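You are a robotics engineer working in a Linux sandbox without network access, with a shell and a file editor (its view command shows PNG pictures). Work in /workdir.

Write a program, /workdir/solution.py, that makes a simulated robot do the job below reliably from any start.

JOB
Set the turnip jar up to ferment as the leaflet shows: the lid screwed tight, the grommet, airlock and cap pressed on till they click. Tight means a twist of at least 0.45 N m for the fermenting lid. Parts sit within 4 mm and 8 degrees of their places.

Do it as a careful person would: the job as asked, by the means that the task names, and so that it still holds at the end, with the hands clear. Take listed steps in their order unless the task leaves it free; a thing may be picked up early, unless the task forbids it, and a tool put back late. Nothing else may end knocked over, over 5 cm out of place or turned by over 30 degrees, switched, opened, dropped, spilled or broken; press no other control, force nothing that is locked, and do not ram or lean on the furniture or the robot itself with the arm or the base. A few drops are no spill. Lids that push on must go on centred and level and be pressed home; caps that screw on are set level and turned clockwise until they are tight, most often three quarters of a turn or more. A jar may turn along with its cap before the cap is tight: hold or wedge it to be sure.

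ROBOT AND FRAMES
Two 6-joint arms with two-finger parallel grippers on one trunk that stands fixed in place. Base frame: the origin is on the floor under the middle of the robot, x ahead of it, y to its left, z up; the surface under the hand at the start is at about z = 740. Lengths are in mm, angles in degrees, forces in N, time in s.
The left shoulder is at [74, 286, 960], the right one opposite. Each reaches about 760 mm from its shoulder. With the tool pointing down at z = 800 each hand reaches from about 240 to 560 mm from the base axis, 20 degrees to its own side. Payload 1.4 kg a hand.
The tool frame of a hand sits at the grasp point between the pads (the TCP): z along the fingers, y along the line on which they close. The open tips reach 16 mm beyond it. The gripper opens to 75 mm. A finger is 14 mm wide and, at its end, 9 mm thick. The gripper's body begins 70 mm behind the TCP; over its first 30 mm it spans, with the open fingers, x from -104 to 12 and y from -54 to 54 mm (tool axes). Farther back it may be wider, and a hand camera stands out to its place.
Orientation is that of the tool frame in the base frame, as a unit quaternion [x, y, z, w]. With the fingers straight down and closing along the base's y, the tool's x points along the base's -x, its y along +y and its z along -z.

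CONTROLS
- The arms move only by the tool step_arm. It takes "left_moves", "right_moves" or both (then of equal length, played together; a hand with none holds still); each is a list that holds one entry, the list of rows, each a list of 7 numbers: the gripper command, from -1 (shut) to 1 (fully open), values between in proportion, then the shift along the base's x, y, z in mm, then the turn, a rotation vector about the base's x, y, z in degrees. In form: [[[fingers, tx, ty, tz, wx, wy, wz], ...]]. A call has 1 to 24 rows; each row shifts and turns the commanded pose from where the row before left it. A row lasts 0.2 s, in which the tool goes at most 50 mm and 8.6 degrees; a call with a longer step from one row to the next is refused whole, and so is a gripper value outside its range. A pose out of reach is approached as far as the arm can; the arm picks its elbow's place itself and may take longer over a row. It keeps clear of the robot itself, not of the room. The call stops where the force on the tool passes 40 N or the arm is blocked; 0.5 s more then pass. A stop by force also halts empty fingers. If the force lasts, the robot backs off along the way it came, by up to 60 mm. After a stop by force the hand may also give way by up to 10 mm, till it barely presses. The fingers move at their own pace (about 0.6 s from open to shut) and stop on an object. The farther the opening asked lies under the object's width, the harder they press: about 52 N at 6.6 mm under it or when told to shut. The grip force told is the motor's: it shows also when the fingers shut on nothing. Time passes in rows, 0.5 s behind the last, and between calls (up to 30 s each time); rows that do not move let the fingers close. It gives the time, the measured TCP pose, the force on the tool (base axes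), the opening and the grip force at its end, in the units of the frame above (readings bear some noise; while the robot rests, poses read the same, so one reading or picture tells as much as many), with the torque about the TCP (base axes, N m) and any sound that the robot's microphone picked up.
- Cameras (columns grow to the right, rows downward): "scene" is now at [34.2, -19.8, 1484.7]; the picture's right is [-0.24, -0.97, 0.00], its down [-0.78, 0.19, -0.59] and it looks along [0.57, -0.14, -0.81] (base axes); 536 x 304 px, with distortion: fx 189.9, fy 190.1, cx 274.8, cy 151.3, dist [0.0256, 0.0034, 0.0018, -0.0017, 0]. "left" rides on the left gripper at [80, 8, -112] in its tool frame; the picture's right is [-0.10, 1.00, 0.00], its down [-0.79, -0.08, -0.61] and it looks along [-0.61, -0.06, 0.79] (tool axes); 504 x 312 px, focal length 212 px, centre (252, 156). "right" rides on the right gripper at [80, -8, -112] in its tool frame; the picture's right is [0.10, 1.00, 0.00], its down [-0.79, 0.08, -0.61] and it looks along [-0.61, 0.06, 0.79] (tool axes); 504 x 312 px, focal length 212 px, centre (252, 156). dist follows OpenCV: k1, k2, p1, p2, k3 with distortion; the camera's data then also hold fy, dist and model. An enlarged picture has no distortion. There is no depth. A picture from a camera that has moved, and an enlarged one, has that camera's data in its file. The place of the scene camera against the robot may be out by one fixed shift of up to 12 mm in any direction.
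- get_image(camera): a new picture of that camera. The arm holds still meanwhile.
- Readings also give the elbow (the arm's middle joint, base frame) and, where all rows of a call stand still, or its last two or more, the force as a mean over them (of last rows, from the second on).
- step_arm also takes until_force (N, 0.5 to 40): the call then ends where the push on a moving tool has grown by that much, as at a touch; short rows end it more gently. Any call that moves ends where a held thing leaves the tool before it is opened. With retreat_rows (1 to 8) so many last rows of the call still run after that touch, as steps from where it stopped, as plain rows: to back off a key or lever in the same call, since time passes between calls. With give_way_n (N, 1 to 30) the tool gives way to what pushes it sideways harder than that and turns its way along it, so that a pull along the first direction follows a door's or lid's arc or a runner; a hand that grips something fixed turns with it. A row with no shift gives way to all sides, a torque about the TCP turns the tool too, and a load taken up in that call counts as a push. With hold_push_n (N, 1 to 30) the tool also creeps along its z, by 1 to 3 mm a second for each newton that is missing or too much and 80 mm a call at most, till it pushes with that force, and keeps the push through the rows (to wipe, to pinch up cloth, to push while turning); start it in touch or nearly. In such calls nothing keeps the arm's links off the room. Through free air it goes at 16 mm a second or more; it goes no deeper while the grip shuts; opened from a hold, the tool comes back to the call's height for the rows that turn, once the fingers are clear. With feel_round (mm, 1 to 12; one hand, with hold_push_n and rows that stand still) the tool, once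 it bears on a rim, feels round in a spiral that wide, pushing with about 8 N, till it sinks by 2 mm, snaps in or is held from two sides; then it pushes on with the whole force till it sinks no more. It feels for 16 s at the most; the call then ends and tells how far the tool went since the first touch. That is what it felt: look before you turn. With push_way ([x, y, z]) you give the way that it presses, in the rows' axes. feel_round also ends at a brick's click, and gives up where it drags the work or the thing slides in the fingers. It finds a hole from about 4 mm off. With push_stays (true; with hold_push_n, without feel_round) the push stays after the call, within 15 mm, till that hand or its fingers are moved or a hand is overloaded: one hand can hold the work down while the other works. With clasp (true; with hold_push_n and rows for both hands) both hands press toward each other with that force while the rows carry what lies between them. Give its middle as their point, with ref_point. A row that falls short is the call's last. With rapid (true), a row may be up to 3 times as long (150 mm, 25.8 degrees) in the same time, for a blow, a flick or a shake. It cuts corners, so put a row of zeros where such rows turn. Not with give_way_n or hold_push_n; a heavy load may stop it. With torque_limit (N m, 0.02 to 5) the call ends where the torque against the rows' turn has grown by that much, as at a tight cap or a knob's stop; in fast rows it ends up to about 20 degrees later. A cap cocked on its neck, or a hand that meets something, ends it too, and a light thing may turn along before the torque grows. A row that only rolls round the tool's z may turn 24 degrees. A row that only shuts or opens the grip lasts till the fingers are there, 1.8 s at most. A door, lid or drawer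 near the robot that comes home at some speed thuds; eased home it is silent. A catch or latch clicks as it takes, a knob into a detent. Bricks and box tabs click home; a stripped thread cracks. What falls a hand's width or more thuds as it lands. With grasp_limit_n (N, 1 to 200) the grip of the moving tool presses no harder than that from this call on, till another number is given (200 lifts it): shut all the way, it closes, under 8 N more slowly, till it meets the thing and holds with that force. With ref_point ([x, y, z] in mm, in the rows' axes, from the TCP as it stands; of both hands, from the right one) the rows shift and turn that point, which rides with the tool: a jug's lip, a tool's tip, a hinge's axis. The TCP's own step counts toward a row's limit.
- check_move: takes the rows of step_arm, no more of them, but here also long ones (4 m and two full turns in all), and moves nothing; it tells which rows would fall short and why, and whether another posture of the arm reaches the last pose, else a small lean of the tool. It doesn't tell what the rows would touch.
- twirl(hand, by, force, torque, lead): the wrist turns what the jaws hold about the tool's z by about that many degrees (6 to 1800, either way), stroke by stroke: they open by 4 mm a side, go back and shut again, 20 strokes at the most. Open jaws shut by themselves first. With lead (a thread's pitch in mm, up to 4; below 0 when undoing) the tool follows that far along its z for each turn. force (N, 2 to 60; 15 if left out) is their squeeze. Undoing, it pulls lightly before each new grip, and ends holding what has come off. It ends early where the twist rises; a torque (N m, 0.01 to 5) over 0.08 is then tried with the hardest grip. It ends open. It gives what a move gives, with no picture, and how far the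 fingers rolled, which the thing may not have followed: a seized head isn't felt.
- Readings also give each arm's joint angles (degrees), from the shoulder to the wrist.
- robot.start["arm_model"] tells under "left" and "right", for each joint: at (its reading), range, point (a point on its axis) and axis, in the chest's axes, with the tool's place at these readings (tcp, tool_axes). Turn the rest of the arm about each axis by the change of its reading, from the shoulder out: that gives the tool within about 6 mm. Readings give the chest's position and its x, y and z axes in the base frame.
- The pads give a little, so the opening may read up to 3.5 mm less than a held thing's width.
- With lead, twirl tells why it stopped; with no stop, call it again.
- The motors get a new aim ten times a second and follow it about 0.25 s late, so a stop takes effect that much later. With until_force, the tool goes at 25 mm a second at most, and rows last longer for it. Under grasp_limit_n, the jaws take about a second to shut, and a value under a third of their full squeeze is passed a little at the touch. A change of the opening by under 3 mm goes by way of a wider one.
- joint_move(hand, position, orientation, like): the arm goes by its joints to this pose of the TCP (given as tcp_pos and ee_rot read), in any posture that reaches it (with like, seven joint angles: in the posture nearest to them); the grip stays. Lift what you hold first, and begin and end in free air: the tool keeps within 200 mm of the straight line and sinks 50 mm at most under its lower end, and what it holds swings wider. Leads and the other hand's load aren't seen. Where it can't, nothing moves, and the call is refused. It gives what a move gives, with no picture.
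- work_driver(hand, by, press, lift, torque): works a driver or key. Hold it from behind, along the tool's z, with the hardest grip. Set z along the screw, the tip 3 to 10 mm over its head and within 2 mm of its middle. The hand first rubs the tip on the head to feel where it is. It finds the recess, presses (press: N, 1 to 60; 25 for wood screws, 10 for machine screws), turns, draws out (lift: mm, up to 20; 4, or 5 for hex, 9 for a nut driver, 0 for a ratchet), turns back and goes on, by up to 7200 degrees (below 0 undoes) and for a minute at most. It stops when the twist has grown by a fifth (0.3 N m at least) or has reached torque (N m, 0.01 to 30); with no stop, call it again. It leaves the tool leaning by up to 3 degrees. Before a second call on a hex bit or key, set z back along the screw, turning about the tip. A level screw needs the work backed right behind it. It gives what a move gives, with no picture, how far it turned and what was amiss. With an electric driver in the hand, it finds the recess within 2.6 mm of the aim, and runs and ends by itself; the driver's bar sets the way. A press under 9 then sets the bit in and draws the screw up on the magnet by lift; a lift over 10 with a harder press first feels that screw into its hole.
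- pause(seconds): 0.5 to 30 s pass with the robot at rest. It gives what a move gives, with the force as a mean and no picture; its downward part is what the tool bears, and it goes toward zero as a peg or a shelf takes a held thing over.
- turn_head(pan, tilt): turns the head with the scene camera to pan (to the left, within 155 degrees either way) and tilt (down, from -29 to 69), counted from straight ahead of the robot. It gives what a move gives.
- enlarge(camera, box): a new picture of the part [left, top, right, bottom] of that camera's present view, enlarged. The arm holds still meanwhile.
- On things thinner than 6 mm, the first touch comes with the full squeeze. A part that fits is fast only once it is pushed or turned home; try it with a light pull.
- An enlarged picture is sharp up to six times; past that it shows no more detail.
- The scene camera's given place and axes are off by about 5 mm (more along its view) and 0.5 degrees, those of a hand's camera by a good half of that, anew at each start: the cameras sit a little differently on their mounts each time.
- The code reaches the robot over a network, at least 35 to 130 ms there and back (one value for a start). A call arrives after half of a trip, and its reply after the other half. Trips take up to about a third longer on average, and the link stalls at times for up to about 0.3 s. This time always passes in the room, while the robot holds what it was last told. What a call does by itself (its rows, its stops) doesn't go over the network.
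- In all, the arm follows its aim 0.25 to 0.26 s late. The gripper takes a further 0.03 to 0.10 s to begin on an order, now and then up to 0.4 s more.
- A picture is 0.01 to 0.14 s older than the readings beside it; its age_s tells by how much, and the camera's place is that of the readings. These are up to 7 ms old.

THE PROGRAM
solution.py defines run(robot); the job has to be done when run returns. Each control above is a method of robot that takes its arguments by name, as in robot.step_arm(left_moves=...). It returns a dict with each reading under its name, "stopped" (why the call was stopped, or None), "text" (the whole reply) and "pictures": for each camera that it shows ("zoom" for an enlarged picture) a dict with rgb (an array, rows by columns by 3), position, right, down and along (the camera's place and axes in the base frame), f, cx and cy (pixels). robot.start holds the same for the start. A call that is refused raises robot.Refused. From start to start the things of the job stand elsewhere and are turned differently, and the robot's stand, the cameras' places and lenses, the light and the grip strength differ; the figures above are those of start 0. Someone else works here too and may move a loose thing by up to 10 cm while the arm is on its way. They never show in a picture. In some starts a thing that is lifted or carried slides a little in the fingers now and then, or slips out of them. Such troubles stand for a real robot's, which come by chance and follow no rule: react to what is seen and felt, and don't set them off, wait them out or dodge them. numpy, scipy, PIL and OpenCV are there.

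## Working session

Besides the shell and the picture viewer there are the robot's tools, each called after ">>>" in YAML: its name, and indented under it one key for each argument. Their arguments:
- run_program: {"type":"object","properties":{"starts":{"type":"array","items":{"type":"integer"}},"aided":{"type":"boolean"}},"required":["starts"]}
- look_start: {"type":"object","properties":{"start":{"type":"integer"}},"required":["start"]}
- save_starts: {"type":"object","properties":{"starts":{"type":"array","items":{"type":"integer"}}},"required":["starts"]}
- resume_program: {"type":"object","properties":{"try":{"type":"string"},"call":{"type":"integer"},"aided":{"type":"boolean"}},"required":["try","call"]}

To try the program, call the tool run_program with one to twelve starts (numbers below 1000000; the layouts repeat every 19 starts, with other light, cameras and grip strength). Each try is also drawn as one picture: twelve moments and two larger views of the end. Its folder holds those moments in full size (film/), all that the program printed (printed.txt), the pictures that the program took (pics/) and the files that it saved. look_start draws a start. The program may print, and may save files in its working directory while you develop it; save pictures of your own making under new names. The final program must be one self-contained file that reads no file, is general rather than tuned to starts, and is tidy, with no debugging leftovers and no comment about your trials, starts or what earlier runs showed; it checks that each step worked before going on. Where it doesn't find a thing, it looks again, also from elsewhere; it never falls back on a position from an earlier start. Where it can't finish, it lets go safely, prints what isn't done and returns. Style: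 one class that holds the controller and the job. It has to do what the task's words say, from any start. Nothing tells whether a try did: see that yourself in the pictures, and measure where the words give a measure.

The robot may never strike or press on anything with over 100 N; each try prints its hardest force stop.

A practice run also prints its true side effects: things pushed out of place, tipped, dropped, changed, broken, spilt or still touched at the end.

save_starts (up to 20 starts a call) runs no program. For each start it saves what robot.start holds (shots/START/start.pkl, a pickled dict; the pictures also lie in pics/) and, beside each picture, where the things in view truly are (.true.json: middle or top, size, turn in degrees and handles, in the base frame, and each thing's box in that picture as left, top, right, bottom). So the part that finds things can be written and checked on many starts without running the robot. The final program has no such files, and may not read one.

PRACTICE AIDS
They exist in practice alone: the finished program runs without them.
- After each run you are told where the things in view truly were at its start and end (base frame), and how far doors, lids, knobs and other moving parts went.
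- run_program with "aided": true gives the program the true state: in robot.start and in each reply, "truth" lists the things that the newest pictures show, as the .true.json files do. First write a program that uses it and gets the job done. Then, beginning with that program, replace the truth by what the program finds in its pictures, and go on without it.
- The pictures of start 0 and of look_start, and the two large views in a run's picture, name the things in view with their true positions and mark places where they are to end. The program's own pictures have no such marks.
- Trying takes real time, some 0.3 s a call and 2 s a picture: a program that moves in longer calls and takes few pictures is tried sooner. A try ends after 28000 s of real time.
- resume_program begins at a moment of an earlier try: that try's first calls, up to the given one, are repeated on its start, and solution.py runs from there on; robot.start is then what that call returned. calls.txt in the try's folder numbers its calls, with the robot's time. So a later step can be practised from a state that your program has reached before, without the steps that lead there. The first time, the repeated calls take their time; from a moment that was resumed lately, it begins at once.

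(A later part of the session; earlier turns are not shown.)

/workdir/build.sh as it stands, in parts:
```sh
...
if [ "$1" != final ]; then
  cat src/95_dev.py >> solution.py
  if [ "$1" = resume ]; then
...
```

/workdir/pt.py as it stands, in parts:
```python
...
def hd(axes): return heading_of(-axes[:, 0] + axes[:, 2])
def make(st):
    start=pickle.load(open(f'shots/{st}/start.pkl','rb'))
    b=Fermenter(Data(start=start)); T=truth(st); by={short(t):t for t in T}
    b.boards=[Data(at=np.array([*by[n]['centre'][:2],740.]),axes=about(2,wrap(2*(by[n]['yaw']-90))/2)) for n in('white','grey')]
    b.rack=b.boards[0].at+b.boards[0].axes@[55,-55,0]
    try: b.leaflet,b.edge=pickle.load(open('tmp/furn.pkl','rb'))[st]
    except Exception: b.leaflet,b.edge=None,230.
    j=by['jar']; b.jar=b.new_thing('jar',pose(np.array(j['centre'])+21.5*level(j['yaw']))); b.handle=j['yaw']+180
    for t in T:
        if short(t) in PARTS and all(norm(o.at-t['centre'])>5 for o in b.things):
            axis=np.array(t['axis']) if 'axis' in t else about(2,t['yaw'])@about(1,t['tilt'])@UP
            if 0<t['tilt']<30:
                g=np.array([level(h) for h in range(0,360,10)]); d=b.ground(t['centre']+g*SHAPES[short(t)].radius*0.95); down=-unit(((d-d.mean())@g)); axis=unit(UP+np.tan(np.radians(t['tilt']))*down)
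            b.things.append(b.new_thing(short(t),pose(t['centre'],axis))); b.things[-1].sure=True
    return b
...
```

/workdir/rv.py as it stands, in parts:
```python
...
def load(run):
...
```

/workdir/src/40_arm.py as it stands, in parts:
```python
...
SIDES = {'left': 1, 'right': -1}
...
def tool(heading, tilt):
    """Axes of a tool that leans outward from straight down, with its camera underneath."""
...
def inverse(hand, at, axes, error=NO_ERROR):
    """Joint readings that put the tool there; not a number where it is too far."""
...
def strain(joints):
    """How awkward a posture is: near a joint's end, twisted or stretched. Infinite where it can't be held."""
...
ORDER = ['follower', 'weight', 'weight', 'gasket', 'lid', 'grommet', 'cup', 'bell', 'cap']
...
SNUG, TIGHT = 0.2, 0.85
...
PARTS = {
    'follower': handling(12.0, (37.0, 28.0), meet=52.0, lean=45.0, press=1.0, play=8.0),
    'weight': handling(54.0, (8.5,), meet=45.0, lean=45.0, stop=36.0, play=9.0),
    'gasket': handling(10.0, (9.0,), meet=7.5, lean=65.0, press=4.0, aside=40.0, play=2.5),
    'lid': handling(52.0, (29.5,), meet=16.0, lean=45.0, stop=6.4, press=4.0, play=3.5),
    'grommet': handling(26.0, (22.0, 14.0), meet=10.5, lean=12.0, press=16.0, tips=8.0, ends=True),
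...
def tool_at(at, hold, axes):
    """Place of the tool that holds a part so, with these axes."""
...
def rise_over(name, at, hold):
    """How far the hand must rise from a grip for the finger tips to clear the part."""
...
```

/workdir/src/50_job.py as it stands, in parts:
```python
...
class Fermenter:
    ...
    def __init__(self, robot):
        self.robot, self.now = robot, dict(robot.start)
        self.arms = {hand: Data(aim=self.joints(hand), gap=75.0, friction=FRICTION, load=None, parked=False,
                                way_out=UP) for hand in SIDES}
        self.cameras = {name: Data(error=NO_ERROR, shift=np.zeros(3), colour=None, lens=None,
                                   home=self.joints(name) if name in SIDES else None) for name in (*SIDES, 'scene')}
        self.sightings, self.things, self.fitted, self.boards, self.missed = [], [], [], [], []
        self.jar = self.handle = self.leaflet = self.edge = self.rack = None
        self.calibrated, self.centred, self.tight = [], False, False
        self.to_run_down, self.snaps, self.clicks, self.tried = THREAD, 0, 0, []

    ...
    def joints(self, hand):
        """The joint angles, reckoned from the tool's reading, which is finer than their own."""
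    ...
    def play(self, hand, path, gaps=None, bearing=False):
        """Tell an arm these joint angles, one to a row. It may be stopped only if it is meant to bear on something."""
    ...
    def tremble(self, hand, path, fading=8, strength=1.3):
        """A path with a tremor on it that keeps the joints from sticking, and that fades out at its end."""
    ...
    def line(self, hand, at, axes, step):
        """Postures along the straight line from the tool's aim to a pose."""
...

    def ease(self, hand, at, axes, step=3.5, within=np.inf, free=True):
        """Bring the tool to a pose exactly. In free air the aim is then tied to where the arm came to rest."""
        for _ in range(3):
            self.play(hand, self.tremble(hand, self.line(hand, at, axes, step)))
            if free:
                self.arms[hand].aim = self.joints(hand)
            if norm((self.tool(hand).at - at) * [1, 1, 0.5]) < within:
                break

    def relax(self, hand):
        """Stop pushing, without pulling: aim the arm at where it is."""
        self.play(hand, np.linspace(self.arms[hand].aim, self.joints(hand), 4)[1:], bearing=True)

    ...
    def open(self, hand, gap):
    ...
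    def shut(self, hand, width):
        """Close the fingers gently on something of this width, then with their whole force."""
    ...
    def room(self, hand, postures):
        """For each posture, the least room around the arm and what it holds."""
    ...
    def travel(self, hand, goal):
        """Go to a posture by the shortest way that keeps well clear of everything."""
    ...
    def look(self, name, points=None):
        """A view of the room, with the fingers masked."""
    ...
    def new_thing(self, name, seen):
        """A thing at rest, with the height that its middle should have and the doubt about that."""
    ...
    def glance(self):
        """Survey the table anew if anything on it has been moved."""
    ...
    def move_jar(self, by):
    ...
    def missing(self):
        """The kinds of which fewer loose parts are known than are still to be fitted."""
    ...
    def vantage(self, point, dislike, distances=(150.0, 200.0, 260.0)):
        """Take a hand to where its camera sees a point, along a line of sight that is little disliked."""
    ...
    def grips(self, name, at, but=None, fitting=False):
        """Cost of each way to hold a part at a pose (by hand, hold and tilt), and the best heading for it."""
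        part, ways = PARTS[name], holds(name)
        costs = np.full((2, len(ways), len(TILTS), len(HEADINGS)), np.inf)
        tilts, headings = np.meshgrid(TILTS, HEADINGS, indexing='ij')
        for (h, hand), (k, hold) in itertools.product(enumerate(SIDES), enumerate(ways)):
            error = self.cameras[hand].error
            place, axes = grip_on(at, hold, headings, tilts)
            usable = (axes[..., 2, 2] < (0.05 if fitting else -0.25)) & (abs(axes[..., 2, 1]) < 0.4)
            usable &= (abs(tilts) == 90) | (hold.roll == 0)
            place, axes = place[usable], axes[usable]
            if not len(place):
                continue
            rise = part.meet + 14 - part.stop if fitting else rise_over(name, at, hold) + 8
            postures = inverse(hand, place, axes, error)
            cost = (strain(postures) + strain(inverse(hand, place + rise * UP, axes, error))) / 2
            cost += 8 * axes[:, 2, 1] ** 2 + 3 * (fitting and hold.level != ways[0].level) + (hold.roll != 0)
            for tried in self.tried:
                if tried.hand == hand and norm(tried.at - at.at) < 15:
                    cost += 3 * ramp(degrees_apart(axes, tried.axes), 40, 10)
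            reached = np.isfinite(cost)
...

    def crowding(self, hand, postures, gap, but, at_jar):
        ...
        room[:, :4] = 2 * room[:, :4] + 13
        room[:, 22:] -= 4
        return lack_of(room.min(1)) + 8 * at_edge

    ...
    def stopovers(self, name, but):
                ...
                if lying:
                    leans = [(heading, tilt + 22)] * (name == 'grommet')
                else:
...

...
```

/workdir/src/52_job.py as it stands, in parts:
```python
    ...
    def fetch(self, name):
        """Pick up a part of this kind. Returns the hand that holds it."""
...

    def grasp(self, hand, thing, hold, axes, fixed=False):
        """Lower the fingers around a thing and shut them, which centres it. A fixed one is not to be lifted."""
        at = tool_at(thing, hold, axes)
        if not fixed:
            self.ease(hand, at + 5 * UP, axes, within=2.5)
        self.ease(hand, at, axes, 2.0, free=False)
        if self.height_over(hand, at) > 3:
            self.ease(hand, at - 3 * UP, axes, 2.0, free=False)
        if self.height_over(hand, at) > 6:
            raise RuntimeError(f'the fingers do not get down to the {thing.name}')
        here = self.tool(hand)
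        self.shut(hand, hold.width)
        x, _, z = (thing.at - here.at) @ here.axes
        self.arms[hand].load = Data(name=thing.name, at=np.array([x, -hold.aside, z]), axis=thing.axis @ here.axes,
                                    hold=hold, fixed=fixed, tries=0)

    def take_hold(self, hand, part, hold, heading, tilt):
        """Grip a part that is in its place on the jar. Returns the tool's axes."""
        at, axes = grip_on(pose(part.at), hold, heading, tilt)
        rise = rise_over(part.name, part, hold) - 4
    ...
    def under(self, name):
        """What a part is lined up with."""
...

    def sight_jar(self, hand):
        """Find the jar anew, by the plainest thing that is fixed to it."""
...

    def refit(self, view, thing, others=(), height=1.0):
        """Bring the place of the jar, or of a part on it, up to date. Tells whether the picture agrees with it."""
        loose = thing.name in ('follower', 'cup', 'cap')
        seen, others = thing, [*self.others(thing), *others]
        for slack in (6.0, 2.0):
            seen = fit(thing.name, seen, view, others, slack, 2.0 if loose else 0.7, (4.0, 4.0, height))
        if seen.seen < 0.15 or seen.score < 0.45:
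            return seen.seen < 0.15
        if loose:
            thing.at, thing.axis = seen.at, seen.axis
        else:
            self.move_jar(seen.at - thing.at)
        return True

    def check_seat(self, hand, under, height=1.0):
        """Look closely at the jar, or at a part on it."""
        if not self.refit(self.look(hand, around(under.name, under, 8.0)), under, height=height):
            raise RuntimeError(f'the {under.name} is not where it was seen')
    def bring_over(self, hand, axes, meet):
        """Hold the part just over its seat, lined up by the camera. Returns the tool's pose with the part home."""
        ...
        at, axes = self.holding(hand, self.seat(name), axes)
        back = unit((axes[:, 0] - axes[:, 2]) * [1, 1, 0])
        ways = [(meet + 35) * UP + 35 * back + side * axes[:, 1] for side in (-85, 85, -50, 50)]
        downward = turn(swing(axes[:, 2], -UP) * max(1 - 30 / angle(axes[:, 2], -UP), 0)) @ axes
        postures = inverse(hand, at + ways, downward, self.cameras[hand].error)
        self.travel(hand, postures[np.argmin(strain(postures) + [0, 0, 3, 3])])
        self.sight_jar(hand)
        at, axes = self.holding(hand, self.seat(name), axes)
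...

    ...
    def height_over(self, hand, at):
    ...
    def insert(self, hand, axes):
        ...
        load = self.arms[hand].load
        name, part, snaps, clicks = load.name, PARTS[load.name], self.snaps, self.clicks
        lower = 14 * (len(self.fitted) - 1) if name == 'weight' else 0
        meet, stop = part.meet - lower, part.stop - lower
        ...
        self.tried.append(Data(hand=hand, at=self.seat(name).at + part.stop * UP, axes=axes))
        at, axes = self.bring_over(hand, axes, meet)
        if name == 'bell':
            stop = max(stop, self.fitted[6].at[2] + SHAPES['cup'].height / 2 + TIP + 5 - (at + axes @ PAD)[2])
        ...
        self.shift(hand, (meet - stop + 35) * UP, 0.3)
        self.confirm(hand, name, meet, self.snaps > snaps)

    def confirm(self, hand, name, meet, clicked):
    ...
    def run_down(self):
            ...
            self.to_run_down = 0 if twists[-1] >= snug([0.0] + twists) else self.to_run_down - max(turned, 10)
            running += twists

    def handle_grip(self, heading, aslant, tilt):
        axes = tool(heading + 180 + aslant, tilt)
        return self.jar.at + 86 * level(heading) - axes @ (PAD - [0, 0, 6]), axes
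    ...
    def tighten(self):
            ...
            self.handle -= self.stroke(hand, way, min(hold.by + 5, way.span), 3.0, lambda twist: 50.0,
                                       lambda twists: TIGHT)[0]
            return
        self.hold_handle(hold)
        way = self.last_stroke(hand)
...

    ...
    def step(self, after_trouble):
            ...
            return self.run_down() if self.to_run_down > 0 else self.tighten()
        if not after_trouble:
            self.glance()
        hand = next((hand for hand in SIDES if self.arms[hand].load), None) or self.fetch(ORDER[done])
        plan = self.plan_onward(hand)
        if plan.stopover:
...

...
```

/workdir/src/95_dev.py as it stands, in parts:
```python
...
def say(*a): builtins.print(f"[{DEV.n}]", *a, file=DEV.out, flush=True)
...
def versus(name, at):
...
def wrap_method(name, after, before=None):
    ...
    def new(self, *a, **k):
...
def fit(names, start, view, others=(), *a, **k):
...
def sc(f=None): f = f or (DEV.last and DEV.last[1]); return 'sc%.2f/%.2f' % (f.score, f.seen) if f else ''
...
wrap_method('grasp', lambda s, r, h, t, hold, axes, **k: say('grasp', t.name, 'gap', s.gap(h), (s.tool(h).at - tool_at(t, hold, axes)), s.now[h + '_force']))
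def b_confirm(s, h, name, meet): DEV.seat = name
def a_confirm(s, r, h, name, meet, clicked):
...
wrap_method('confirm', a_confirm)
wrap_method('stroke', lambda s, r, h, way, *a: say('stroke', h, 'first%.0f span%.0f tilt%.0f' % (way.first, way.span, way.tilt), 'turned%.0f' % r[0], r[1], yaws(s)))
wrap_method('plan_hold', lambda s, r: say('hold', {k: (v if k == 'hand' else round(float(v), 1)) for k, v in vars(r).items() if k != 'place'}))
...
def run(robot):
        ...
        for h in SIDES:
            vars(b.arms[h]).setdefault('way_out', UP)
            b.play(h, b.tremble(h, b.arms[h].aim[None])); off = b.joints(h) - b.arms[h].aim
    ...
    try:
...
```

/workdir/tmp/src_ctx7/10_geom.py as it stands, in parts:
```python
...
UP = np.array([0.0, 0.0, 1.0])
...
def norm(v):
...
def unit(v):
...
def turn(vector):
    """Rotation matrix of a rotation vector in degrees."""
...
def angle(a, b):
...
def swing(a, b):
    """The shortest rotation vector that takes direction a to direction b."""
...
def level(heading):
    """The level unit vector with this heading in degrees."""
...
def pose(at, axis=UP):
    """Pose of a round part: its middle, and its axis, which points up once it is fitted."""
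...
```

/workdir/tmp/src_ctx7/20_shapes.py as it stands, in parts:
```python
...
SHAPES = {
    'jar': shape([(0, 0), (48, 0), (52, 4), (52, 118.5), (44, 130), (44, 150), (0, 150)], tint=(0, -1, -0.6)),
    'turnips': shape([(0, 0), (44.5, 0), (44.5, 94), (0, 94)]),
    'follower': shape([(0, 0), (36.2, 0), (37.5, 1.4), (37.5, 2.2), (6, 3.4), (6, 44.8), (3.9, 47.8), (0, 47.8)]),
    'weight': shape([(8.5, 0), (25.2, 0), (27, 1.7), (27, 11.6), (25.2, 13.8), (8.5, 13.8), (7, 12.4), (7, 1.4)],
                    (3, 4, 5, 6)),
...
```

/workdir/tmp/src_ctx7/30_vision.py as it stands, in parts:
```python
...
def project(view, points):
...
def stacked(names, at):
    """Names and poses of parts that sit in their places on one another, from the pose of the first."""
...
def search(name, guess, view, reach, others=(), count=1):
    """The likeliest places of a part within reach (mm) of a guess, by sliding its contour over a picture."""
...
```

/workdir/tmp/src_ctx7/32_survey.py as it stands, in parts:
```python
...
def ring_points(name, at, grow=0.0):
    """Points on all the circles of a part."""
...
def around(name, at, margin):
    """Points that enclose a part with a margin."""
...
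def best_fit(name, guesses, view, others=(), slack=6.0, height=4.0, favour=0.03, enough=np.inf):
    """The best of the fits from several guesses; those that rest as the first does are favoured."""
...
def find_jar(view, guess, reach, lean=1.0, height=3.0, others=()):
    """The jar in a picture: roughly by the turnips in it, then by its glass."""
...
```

```bash
cd /workdir && cat > tmp/ed.py <<'E'
A,J,K,D='src/40_arm.py','src/50_job.py','src/52_job.py','src/95_dev.py'
def sub(f,a,b,n=1):
    s=open(f).read(); assert s.count(a)==n,(f,a[:60],s.count(a)); open(f,'w').write(s.replace(a,b))
def method(f,name,new):
    s=open(f).read(); a=s.index(f'    def {name}('); import re
    m=re.compile(r'\n(?=    def |    # ---|\ndef )').search(s,a+10); b=m.start()+1 if m else len(s)
    open(f,'w').write(s[:a]+new.strip('\n')+'\n\n'+s[b:] if s[b:b+1]!='\n' else s[:a]+new.strip('\n')+'\n\n'+s[b:])
E
python - <<'E'
exec(open('tmp/ed.py').read())
method(J,'ease','''
    def ease(self, hand, at, axes, step=3.5, within=np.inf, free=True):
        """Bring the tool to a pose exactly. In free air the aim is then tied to where the arm came to rest."""
        for _ in range(3):
            self.play(hand, self.tremble(hand, self.line(hand, at, axes, step)))
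            if free and self.now[hand + '_force'][2] > 6:
                raise RuntimeError(f'the {hand} hand has met something')
            if free:
                self.arms[hand].aim = self.joints(hand)
            if norm((self.tool(hand).at - at) * [1, 1, 0.5]) < within:
                break
''')
sub(J,'''        room[:, 22:] -= 4
''','''        room[:, 16:] -= 8
        room[:, 35:38] += 4
''')
sub(J,'''            rise = part.meet + 14 - part.stop if fitting else rise_over(name, at, hold) + 8
''','''            rise = rise_over(name, at, hold) + 8
            if fitting:
                rise = max(part.meet + 14 - part.stop, rise * (part.tips > 0) + 8)
''')
sub(J,"leans = [(heading, tilt + 22)] * (name == 'grommet')","leans = [(heading, tilt + 21)] * (name == 'grommet' and tilt == 90)")
sub(J,"self.jar = self.handle = self.leaflet = self.edge = self.rack = None","self.jar = self.handle = self.leaflet = self.edge = self.rack = self.placed = None")
method(K,'grasp','''
    def grasp(self, hand, thing, hold, axes, fixed=False):
        """Lower the fingers around a thing and shut them, which centres it. A fixed one is not to be lifted."""
        at = tool_at(thing, hold, axes)
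        if not fixed:
            self.ease(hand, at + 5 * UP, axes, within=2.5)
        for _ in range(3):
            self.ease(hand, at, axes, 2.0, free=False)
            if self.height_over(hand, at) < 2.5 or self.now[hand + '_force'][2] > 3:
                break
            self.arms[hand].aim = self.joints(hand)
        if self.height_over(hand, at) > (4 if fixed else 6):
            raise RuntimeError(f'the fingers do not get down to the {thing.name}')
        here = self.tool(hand)
        self.shut(hand, hold.width)
        x, _, z = (thing.at - here.at) @ here.axes
        self.arms[hand].load = Data(name=thing.name, at=np.array([x, -hold.aside, z]), axis=thing.axis @ here.axes,
                                    hold=hold, fixed=fixed, tries=0)
''')
method(K,'sight_jar','''
    def mark(self):
        """The plainest thing that is fixed to the jar."""
        return self.fitted[min(len(self.fitted) - 1, 4)] if len(self.fitted) > 3 else self.jar

    def sight_jar(self, hand):
        """Find the jar anew with the camera of a hand."""
        mark = self.mark()
        others = self.others(mark)
        for reach in (25.0, 120.0):
            view = self.look(hand, around(mark.name, mark, reach))
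            if mark is self.jar:
                seen = find_jar(view, mark, reach, others=others)
            else:
                seen = fit(mark.name, search(mark.name, mark, view, reach)[0], view, others, 7.0, 2.0, (20, 20, 3))
            if seen.score > 0.58 and seen.seen > 0.25:
                self.move_jar(seen.at - mark.at)
                return
        raise RuntimeError('the jar is not where it was seen')

    def beside(self, hand, at, axes):
        """A posture near this pose from which the camera sees the top of the jar past the part in the fingers."""
        top = ring_points('gasket', stacked(['jar', 'gasket'], self.jar)[1][1])
        lens, back, options = self.cameras[hand].lens, unit((axes[:, 0] - axes[:, 2]) * [1, 1, 0]), []
        for side, far, pitch in itertools.product((-85, 85, -50, 50), (35, 80, 130), (0, 15, 30, 50)):
            place, tipped = at + far * back + side * axes[:, 1], turn(pitch * np.cross(back, UP)) @ axes
            pixels = project(lens, (top - place) @ tipped)
            unseen = ((pixels < 10) | (pixels > lens.size - 10)).any(1).mean()
            posture = inverse(hand, place, tipped, self.cameras[hand].error)
            options.append((strain(posture) + 3 * (abs(side) < 60) + far / 50 + pitch / 10 + 15 * unseen, posture))
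        cost, posture = min(options, key=lambda option: option[0])
        if not np.isfinite(cost):
            raise RuntimeError(f'the {hand} arm does not reach the jar')
        return posture
''')
method(K,'refit','''
    def refit(self, view, thing, others=(), height=1.0):
        """Bring the place of the jar, or of a part on it, up to date. Tells whether the picture agrees with it."""
        lean, first = 2.0 if thing.name in ('follower', 'cup', 'cap') else 0.7, thing.name
        seen, others = thing, [*self.others(thing), *others]
        if thing is self.jar:
            first, height = ['jar', 'turnips'], 2.5
        for names, slack in ((first, 6.0), (thing.name, 2.0)):
            seen = fit(names, seen, view, others, slack, lean, (4.0, 4.0, height))
        if seen.seen < 0.15 or seen.score < 0.45:
            return seen.seen < 0.15
        if lean > 1:
            thing.at, thing.axis = seen.at, seen.axis
        else:
            self.move_jar(seen.at - thing.at)
        return True
''')
sub(K,'''        back = unit((axes[:, 0] - axes[:, 2]) * [1, 1, 0])
        ways = [(meet + 35) * UP + 35 * back + side * axes[:, 1] for side in (-85, 85, -50, 50)]
        downward = turn(swing(axes[:, 2], -UP) * max(1 - 30 / angle(axes[:, 2], -UP), 0)) @ axes
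        postures = inverse(hand, at + ways, downward, self.cameras[hand].error)
        self.travel(hand, postures[np.argmin(strain(postures) + [0, 0, 3, 3])])
''','''        self.travel(hand, self.beside(hand, at + (meet + 32) * UP, axes))
''')
sub(K,'''        name, part, snaps, clicks = load.name, PARTS[load.name], self.snaps, self.clicks
''','''        name, part, clicks = load.name, PARTS[load.name], self.clicks
''')
sub(K,'''        at, axes = self.bring_over(hand, axes, meet)
        if name == 'bell':''','''        self.placed = Data(name=name, meet=meet, snaps=self.snaps, looks=0)
        at, axes = self.bring_over(hand, axes, meet)
        if name == 'bell':''')
sub(K,"        self.confirm(hand, name, meet, self.snaps > snaps)\n","        self.confirm(hand)\n")
method(K,'confirm','''
    def sight_placed(self, hand):
        """See where the part that was let go over the jar has come to lie."""
        name, meet, seat = self.placed.name, self.placed.meet, self.seat(self.placed.name)
        margin = 45.0 if self.placed.looks else 12.0
        view = self.look(hand, np.vstack([around(name, seat, margin), around(name, pose(seat.at + meet * UP), 4.0)]))
        self.refit(view, self.under(name), [(name, seat)])
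        seat, others = self.seat(name), self.others()
        seat.at = seat.at + (name == 'lid') * PARTS[name].stop * UP
        seen, high = (fit(name, pose(seat.at + up * UP), view, others, 7.0, 6.0, (5.0, 5.0, 8.0))
                      for up in (0, 0.75 * meet))
        seen = high if high.score > max(seen.score + 0.1, 0.65) else seen
        if seen.score < 0.6:
            start, leans = search(name, seat, view, margin)[0], (15, 90) if SHAPES[name].radius < 20 else (15,)
            starts = [pose(start.at, turn(lean * level(way)) @ UP) for lean in leans for way in range(0, 360, 60)]
            other = best_fit(name, [start, *starts], view, others, 7.0, 8.0, enough=0.85)
            seen = other if other.score > 0.68 else seen
        self.placed.looks += 1
        return seen, seat

    def confirm(self, hand):
        """Count the part that was put on as fitted if it has clicked or, if it has no click, is seen in its place."""
        placed, (seen, seat) = self.placed, self.sight_placed(hand)
        name, part, off = placed.name, PARTS[placed.name], seen.at - seat.at
        if not (part.tips and self.snaps > placed.snaps):
            if seen.score < 0.55 or seen.seen < 0.2:
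                self.placed = placed if placed.looks < 3 else None
                raise RuntimeError(f'the {name} is not to be seen in its place')
            if part.tips or abs(off[2]) > part.play or norm(off[:2]) > 14 or angle(seen.axis, UP) > 1.5 * part.play:
                self.placed = None
                self.things.append(self.new_thing(name, seen))
                raise RuntimeError(f'the {name} has not gone home')
        self.fitted.append(Data(name=name, at=seen.at if name == 'follower' else seat.at, axis=UP))
        self.tried, self.placed = [], None
''')
sub(K,'''        if not after_trouble:
            self.glance()
        hand = next((hand for hand in SIDES if self.arms[hand].load), None) or self.fetch(ORDER[done])
''','''        holder = next((hand for hand in SIDES if self.arms[hand].load), None)
        if self.placed and not holder and ORDER[done] in self.missing():
            steep = 0.85 - 0.15 * self.placed.looks
            hand = self.vantage(self.seat(ORDER[done]).at, lambda sight: 10 * abs(sight[:, 2] + steep), (200.0, 250.0))
            self.sight_jar(hand)
            return self.confirm(hand)
        self.placed = None
        if not after_trouble:
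            self.glance()
        hand = holder or self.fetch(ORDER[done])
''')
sub(K,'''                                       lambda twists: TIGHT)[0]
            return
''','''                                       lambda twists: TIGHT)[0]
            return self.sight_jar(hand)
''')
sub(K,'''            running += twists

''','''            running += twists
        self.sight_jar(hand)

''')
s=open(D).read()
a=s.index("def b_confirm"); b=s.index("wrap_method('stroke'")
s=s[:a]+'''wrap_method('sight_placed', lambda s, r, h: say('confirm', s.placed.name, sc(r[0]), 'off', r[0].at - r[1].at, versus(s.placed.name, r[0])))
'''+s[b:]
s=s.replace("vars(b.arms[h]).setdefault('way_out', UP)","vars(b).setdefault('placed', None)")
open(D,'w').write(s)
E
sed -n '/def survey_parts/,/def missing/p' src/50_job.py | head -3; ./build.sh; sed -i 's/^def make(st):/def make(st):/; s/    b.boards=\[Data/    for h in SIDES: b.arms[h].parked=True\n    b.boards=[Data/' pt.py
(python pt.py 0,1,2,3,4,5,6,7,8 > tmp/o1.txt 2>&1 &  python pt.py 9,10,11,12,13,14,15,16,17,18 > tmp/o2.txt 2>&1; wait; cat tmp/o1.txt tmp/o2.txt)
```

```text
    def survey_parts(self, name, top, allowed):
        """Find the loose parts of one kind. One that is not seen is taken to be hidden where it was."""
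        known = [thing for thing in self.things if thing.name == name]
2367 solution.py
0 [549.5  17. ]  | HOLD r by0 c1.0 span100
1 [500.6  71.5]  | HOLD r by0 c0.9 span110
2 [469.4   6.8]  | wei r 2 t40 c10.9 | HOLD l by0 c0.9 span110
3 [478.7  27. ]  | HOLD r by110 c4.1 span110
4 [561.2 -73.4]  | HOLD r by180 c5.8 span70 | bel r 13 t60 c3.8
5 [338.7  98.6]  | HOLD r by0 c1.1 span110
6 [410.4  10.8]  | HOLD l by0 c0.8 span110
7 [505.6  51.7]  | HOLD l by0 c0.5 span100
8 [618.5  12. ]  | HOLD l by10 c3.9 span60 | cap r 2 t10 c9.5 STOP(0)
9 [433.4  16.5]  | wei l 2 t-10 c4.3 | HOLD l by0 c1.1 span110 | gro NONE [360. -40. 750.] T180 | bel l 13 t55 c7.7 | cap r 2 t45 c3.4
10 [428.5 -82.8]  | HOLD r by120 c4.6 span110
11 [454.8  89.7]  | wei l 2 t-10 c4.7 | HOLD r by100 c4.0 span110
12 [475.9 -40. ]  | HOLD l by0 c2.0 span110
13 [486.    8.5]  | HOLD l by0 c1.1 span110
14 [467.4  91.3]  | HOLD r by90 c3.9 span110 | bel r 13 t60 c4.1 | cap l 2 t40 c4.8
15 [ 427.6 -144.2]  | HOLD l by0 c0.9 span110
16 [500.2  -9.2]  | HOLD r by0 c0.2 span110
17 [439.6 -75.8]  | HOLD l by0 c1.8 span110 | bel r 0E t-90 c14.1 STOP(90)
18 [409.5 -28. ]  | HOLD r by110 c4.4 span110 | gro r 11 t-35 c7.9 STOP(0) | cap r 2 t30 c6.7
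```

```bash
cd /workdir && wc -l src/*.py && cat build.sh
```

```text
    72 src/10_geom.py
   122 src/20_shapes.py
   282 src/30_vision.py
   225 src/32_survey.py
   262 src/40_arm.py
   696 src/50_job.py
   600 src/52_job.py
   108 src/95_dev.py
    31 src/base_dev.py
    44 src/kin_dev.py
  2442 total
#!/bin/bash
# build.sh | build.sh final | build.sh resume runs/X/state_N.pkl [experiment.py]
cd /workdir; cat src/[0-8]*.py > solution.py
if [ "$1" != final ]; then
  cat src/95_dev.py >> solution.py
  if [ "$1" = resume ]; then
    python - "$2" >> solution.py <<'P'
import sys, zlib, base64, re
print('RESUME =', (int(re.findall(r'state_(\d+)', sys.argv[1])[0]), base64.b64encode(zlib.compress(open(sys.argv[1], 'rb').read())).decode()))
P
    [ -n "$3" ] && cat "$3" >> solution.py
  elif [ -n "$1" ]; then cat "$1" >> solution.py
  fi
fi
python -c "import ast;ast.parse(open('solution.py').read())"; wc -l solution.py
```

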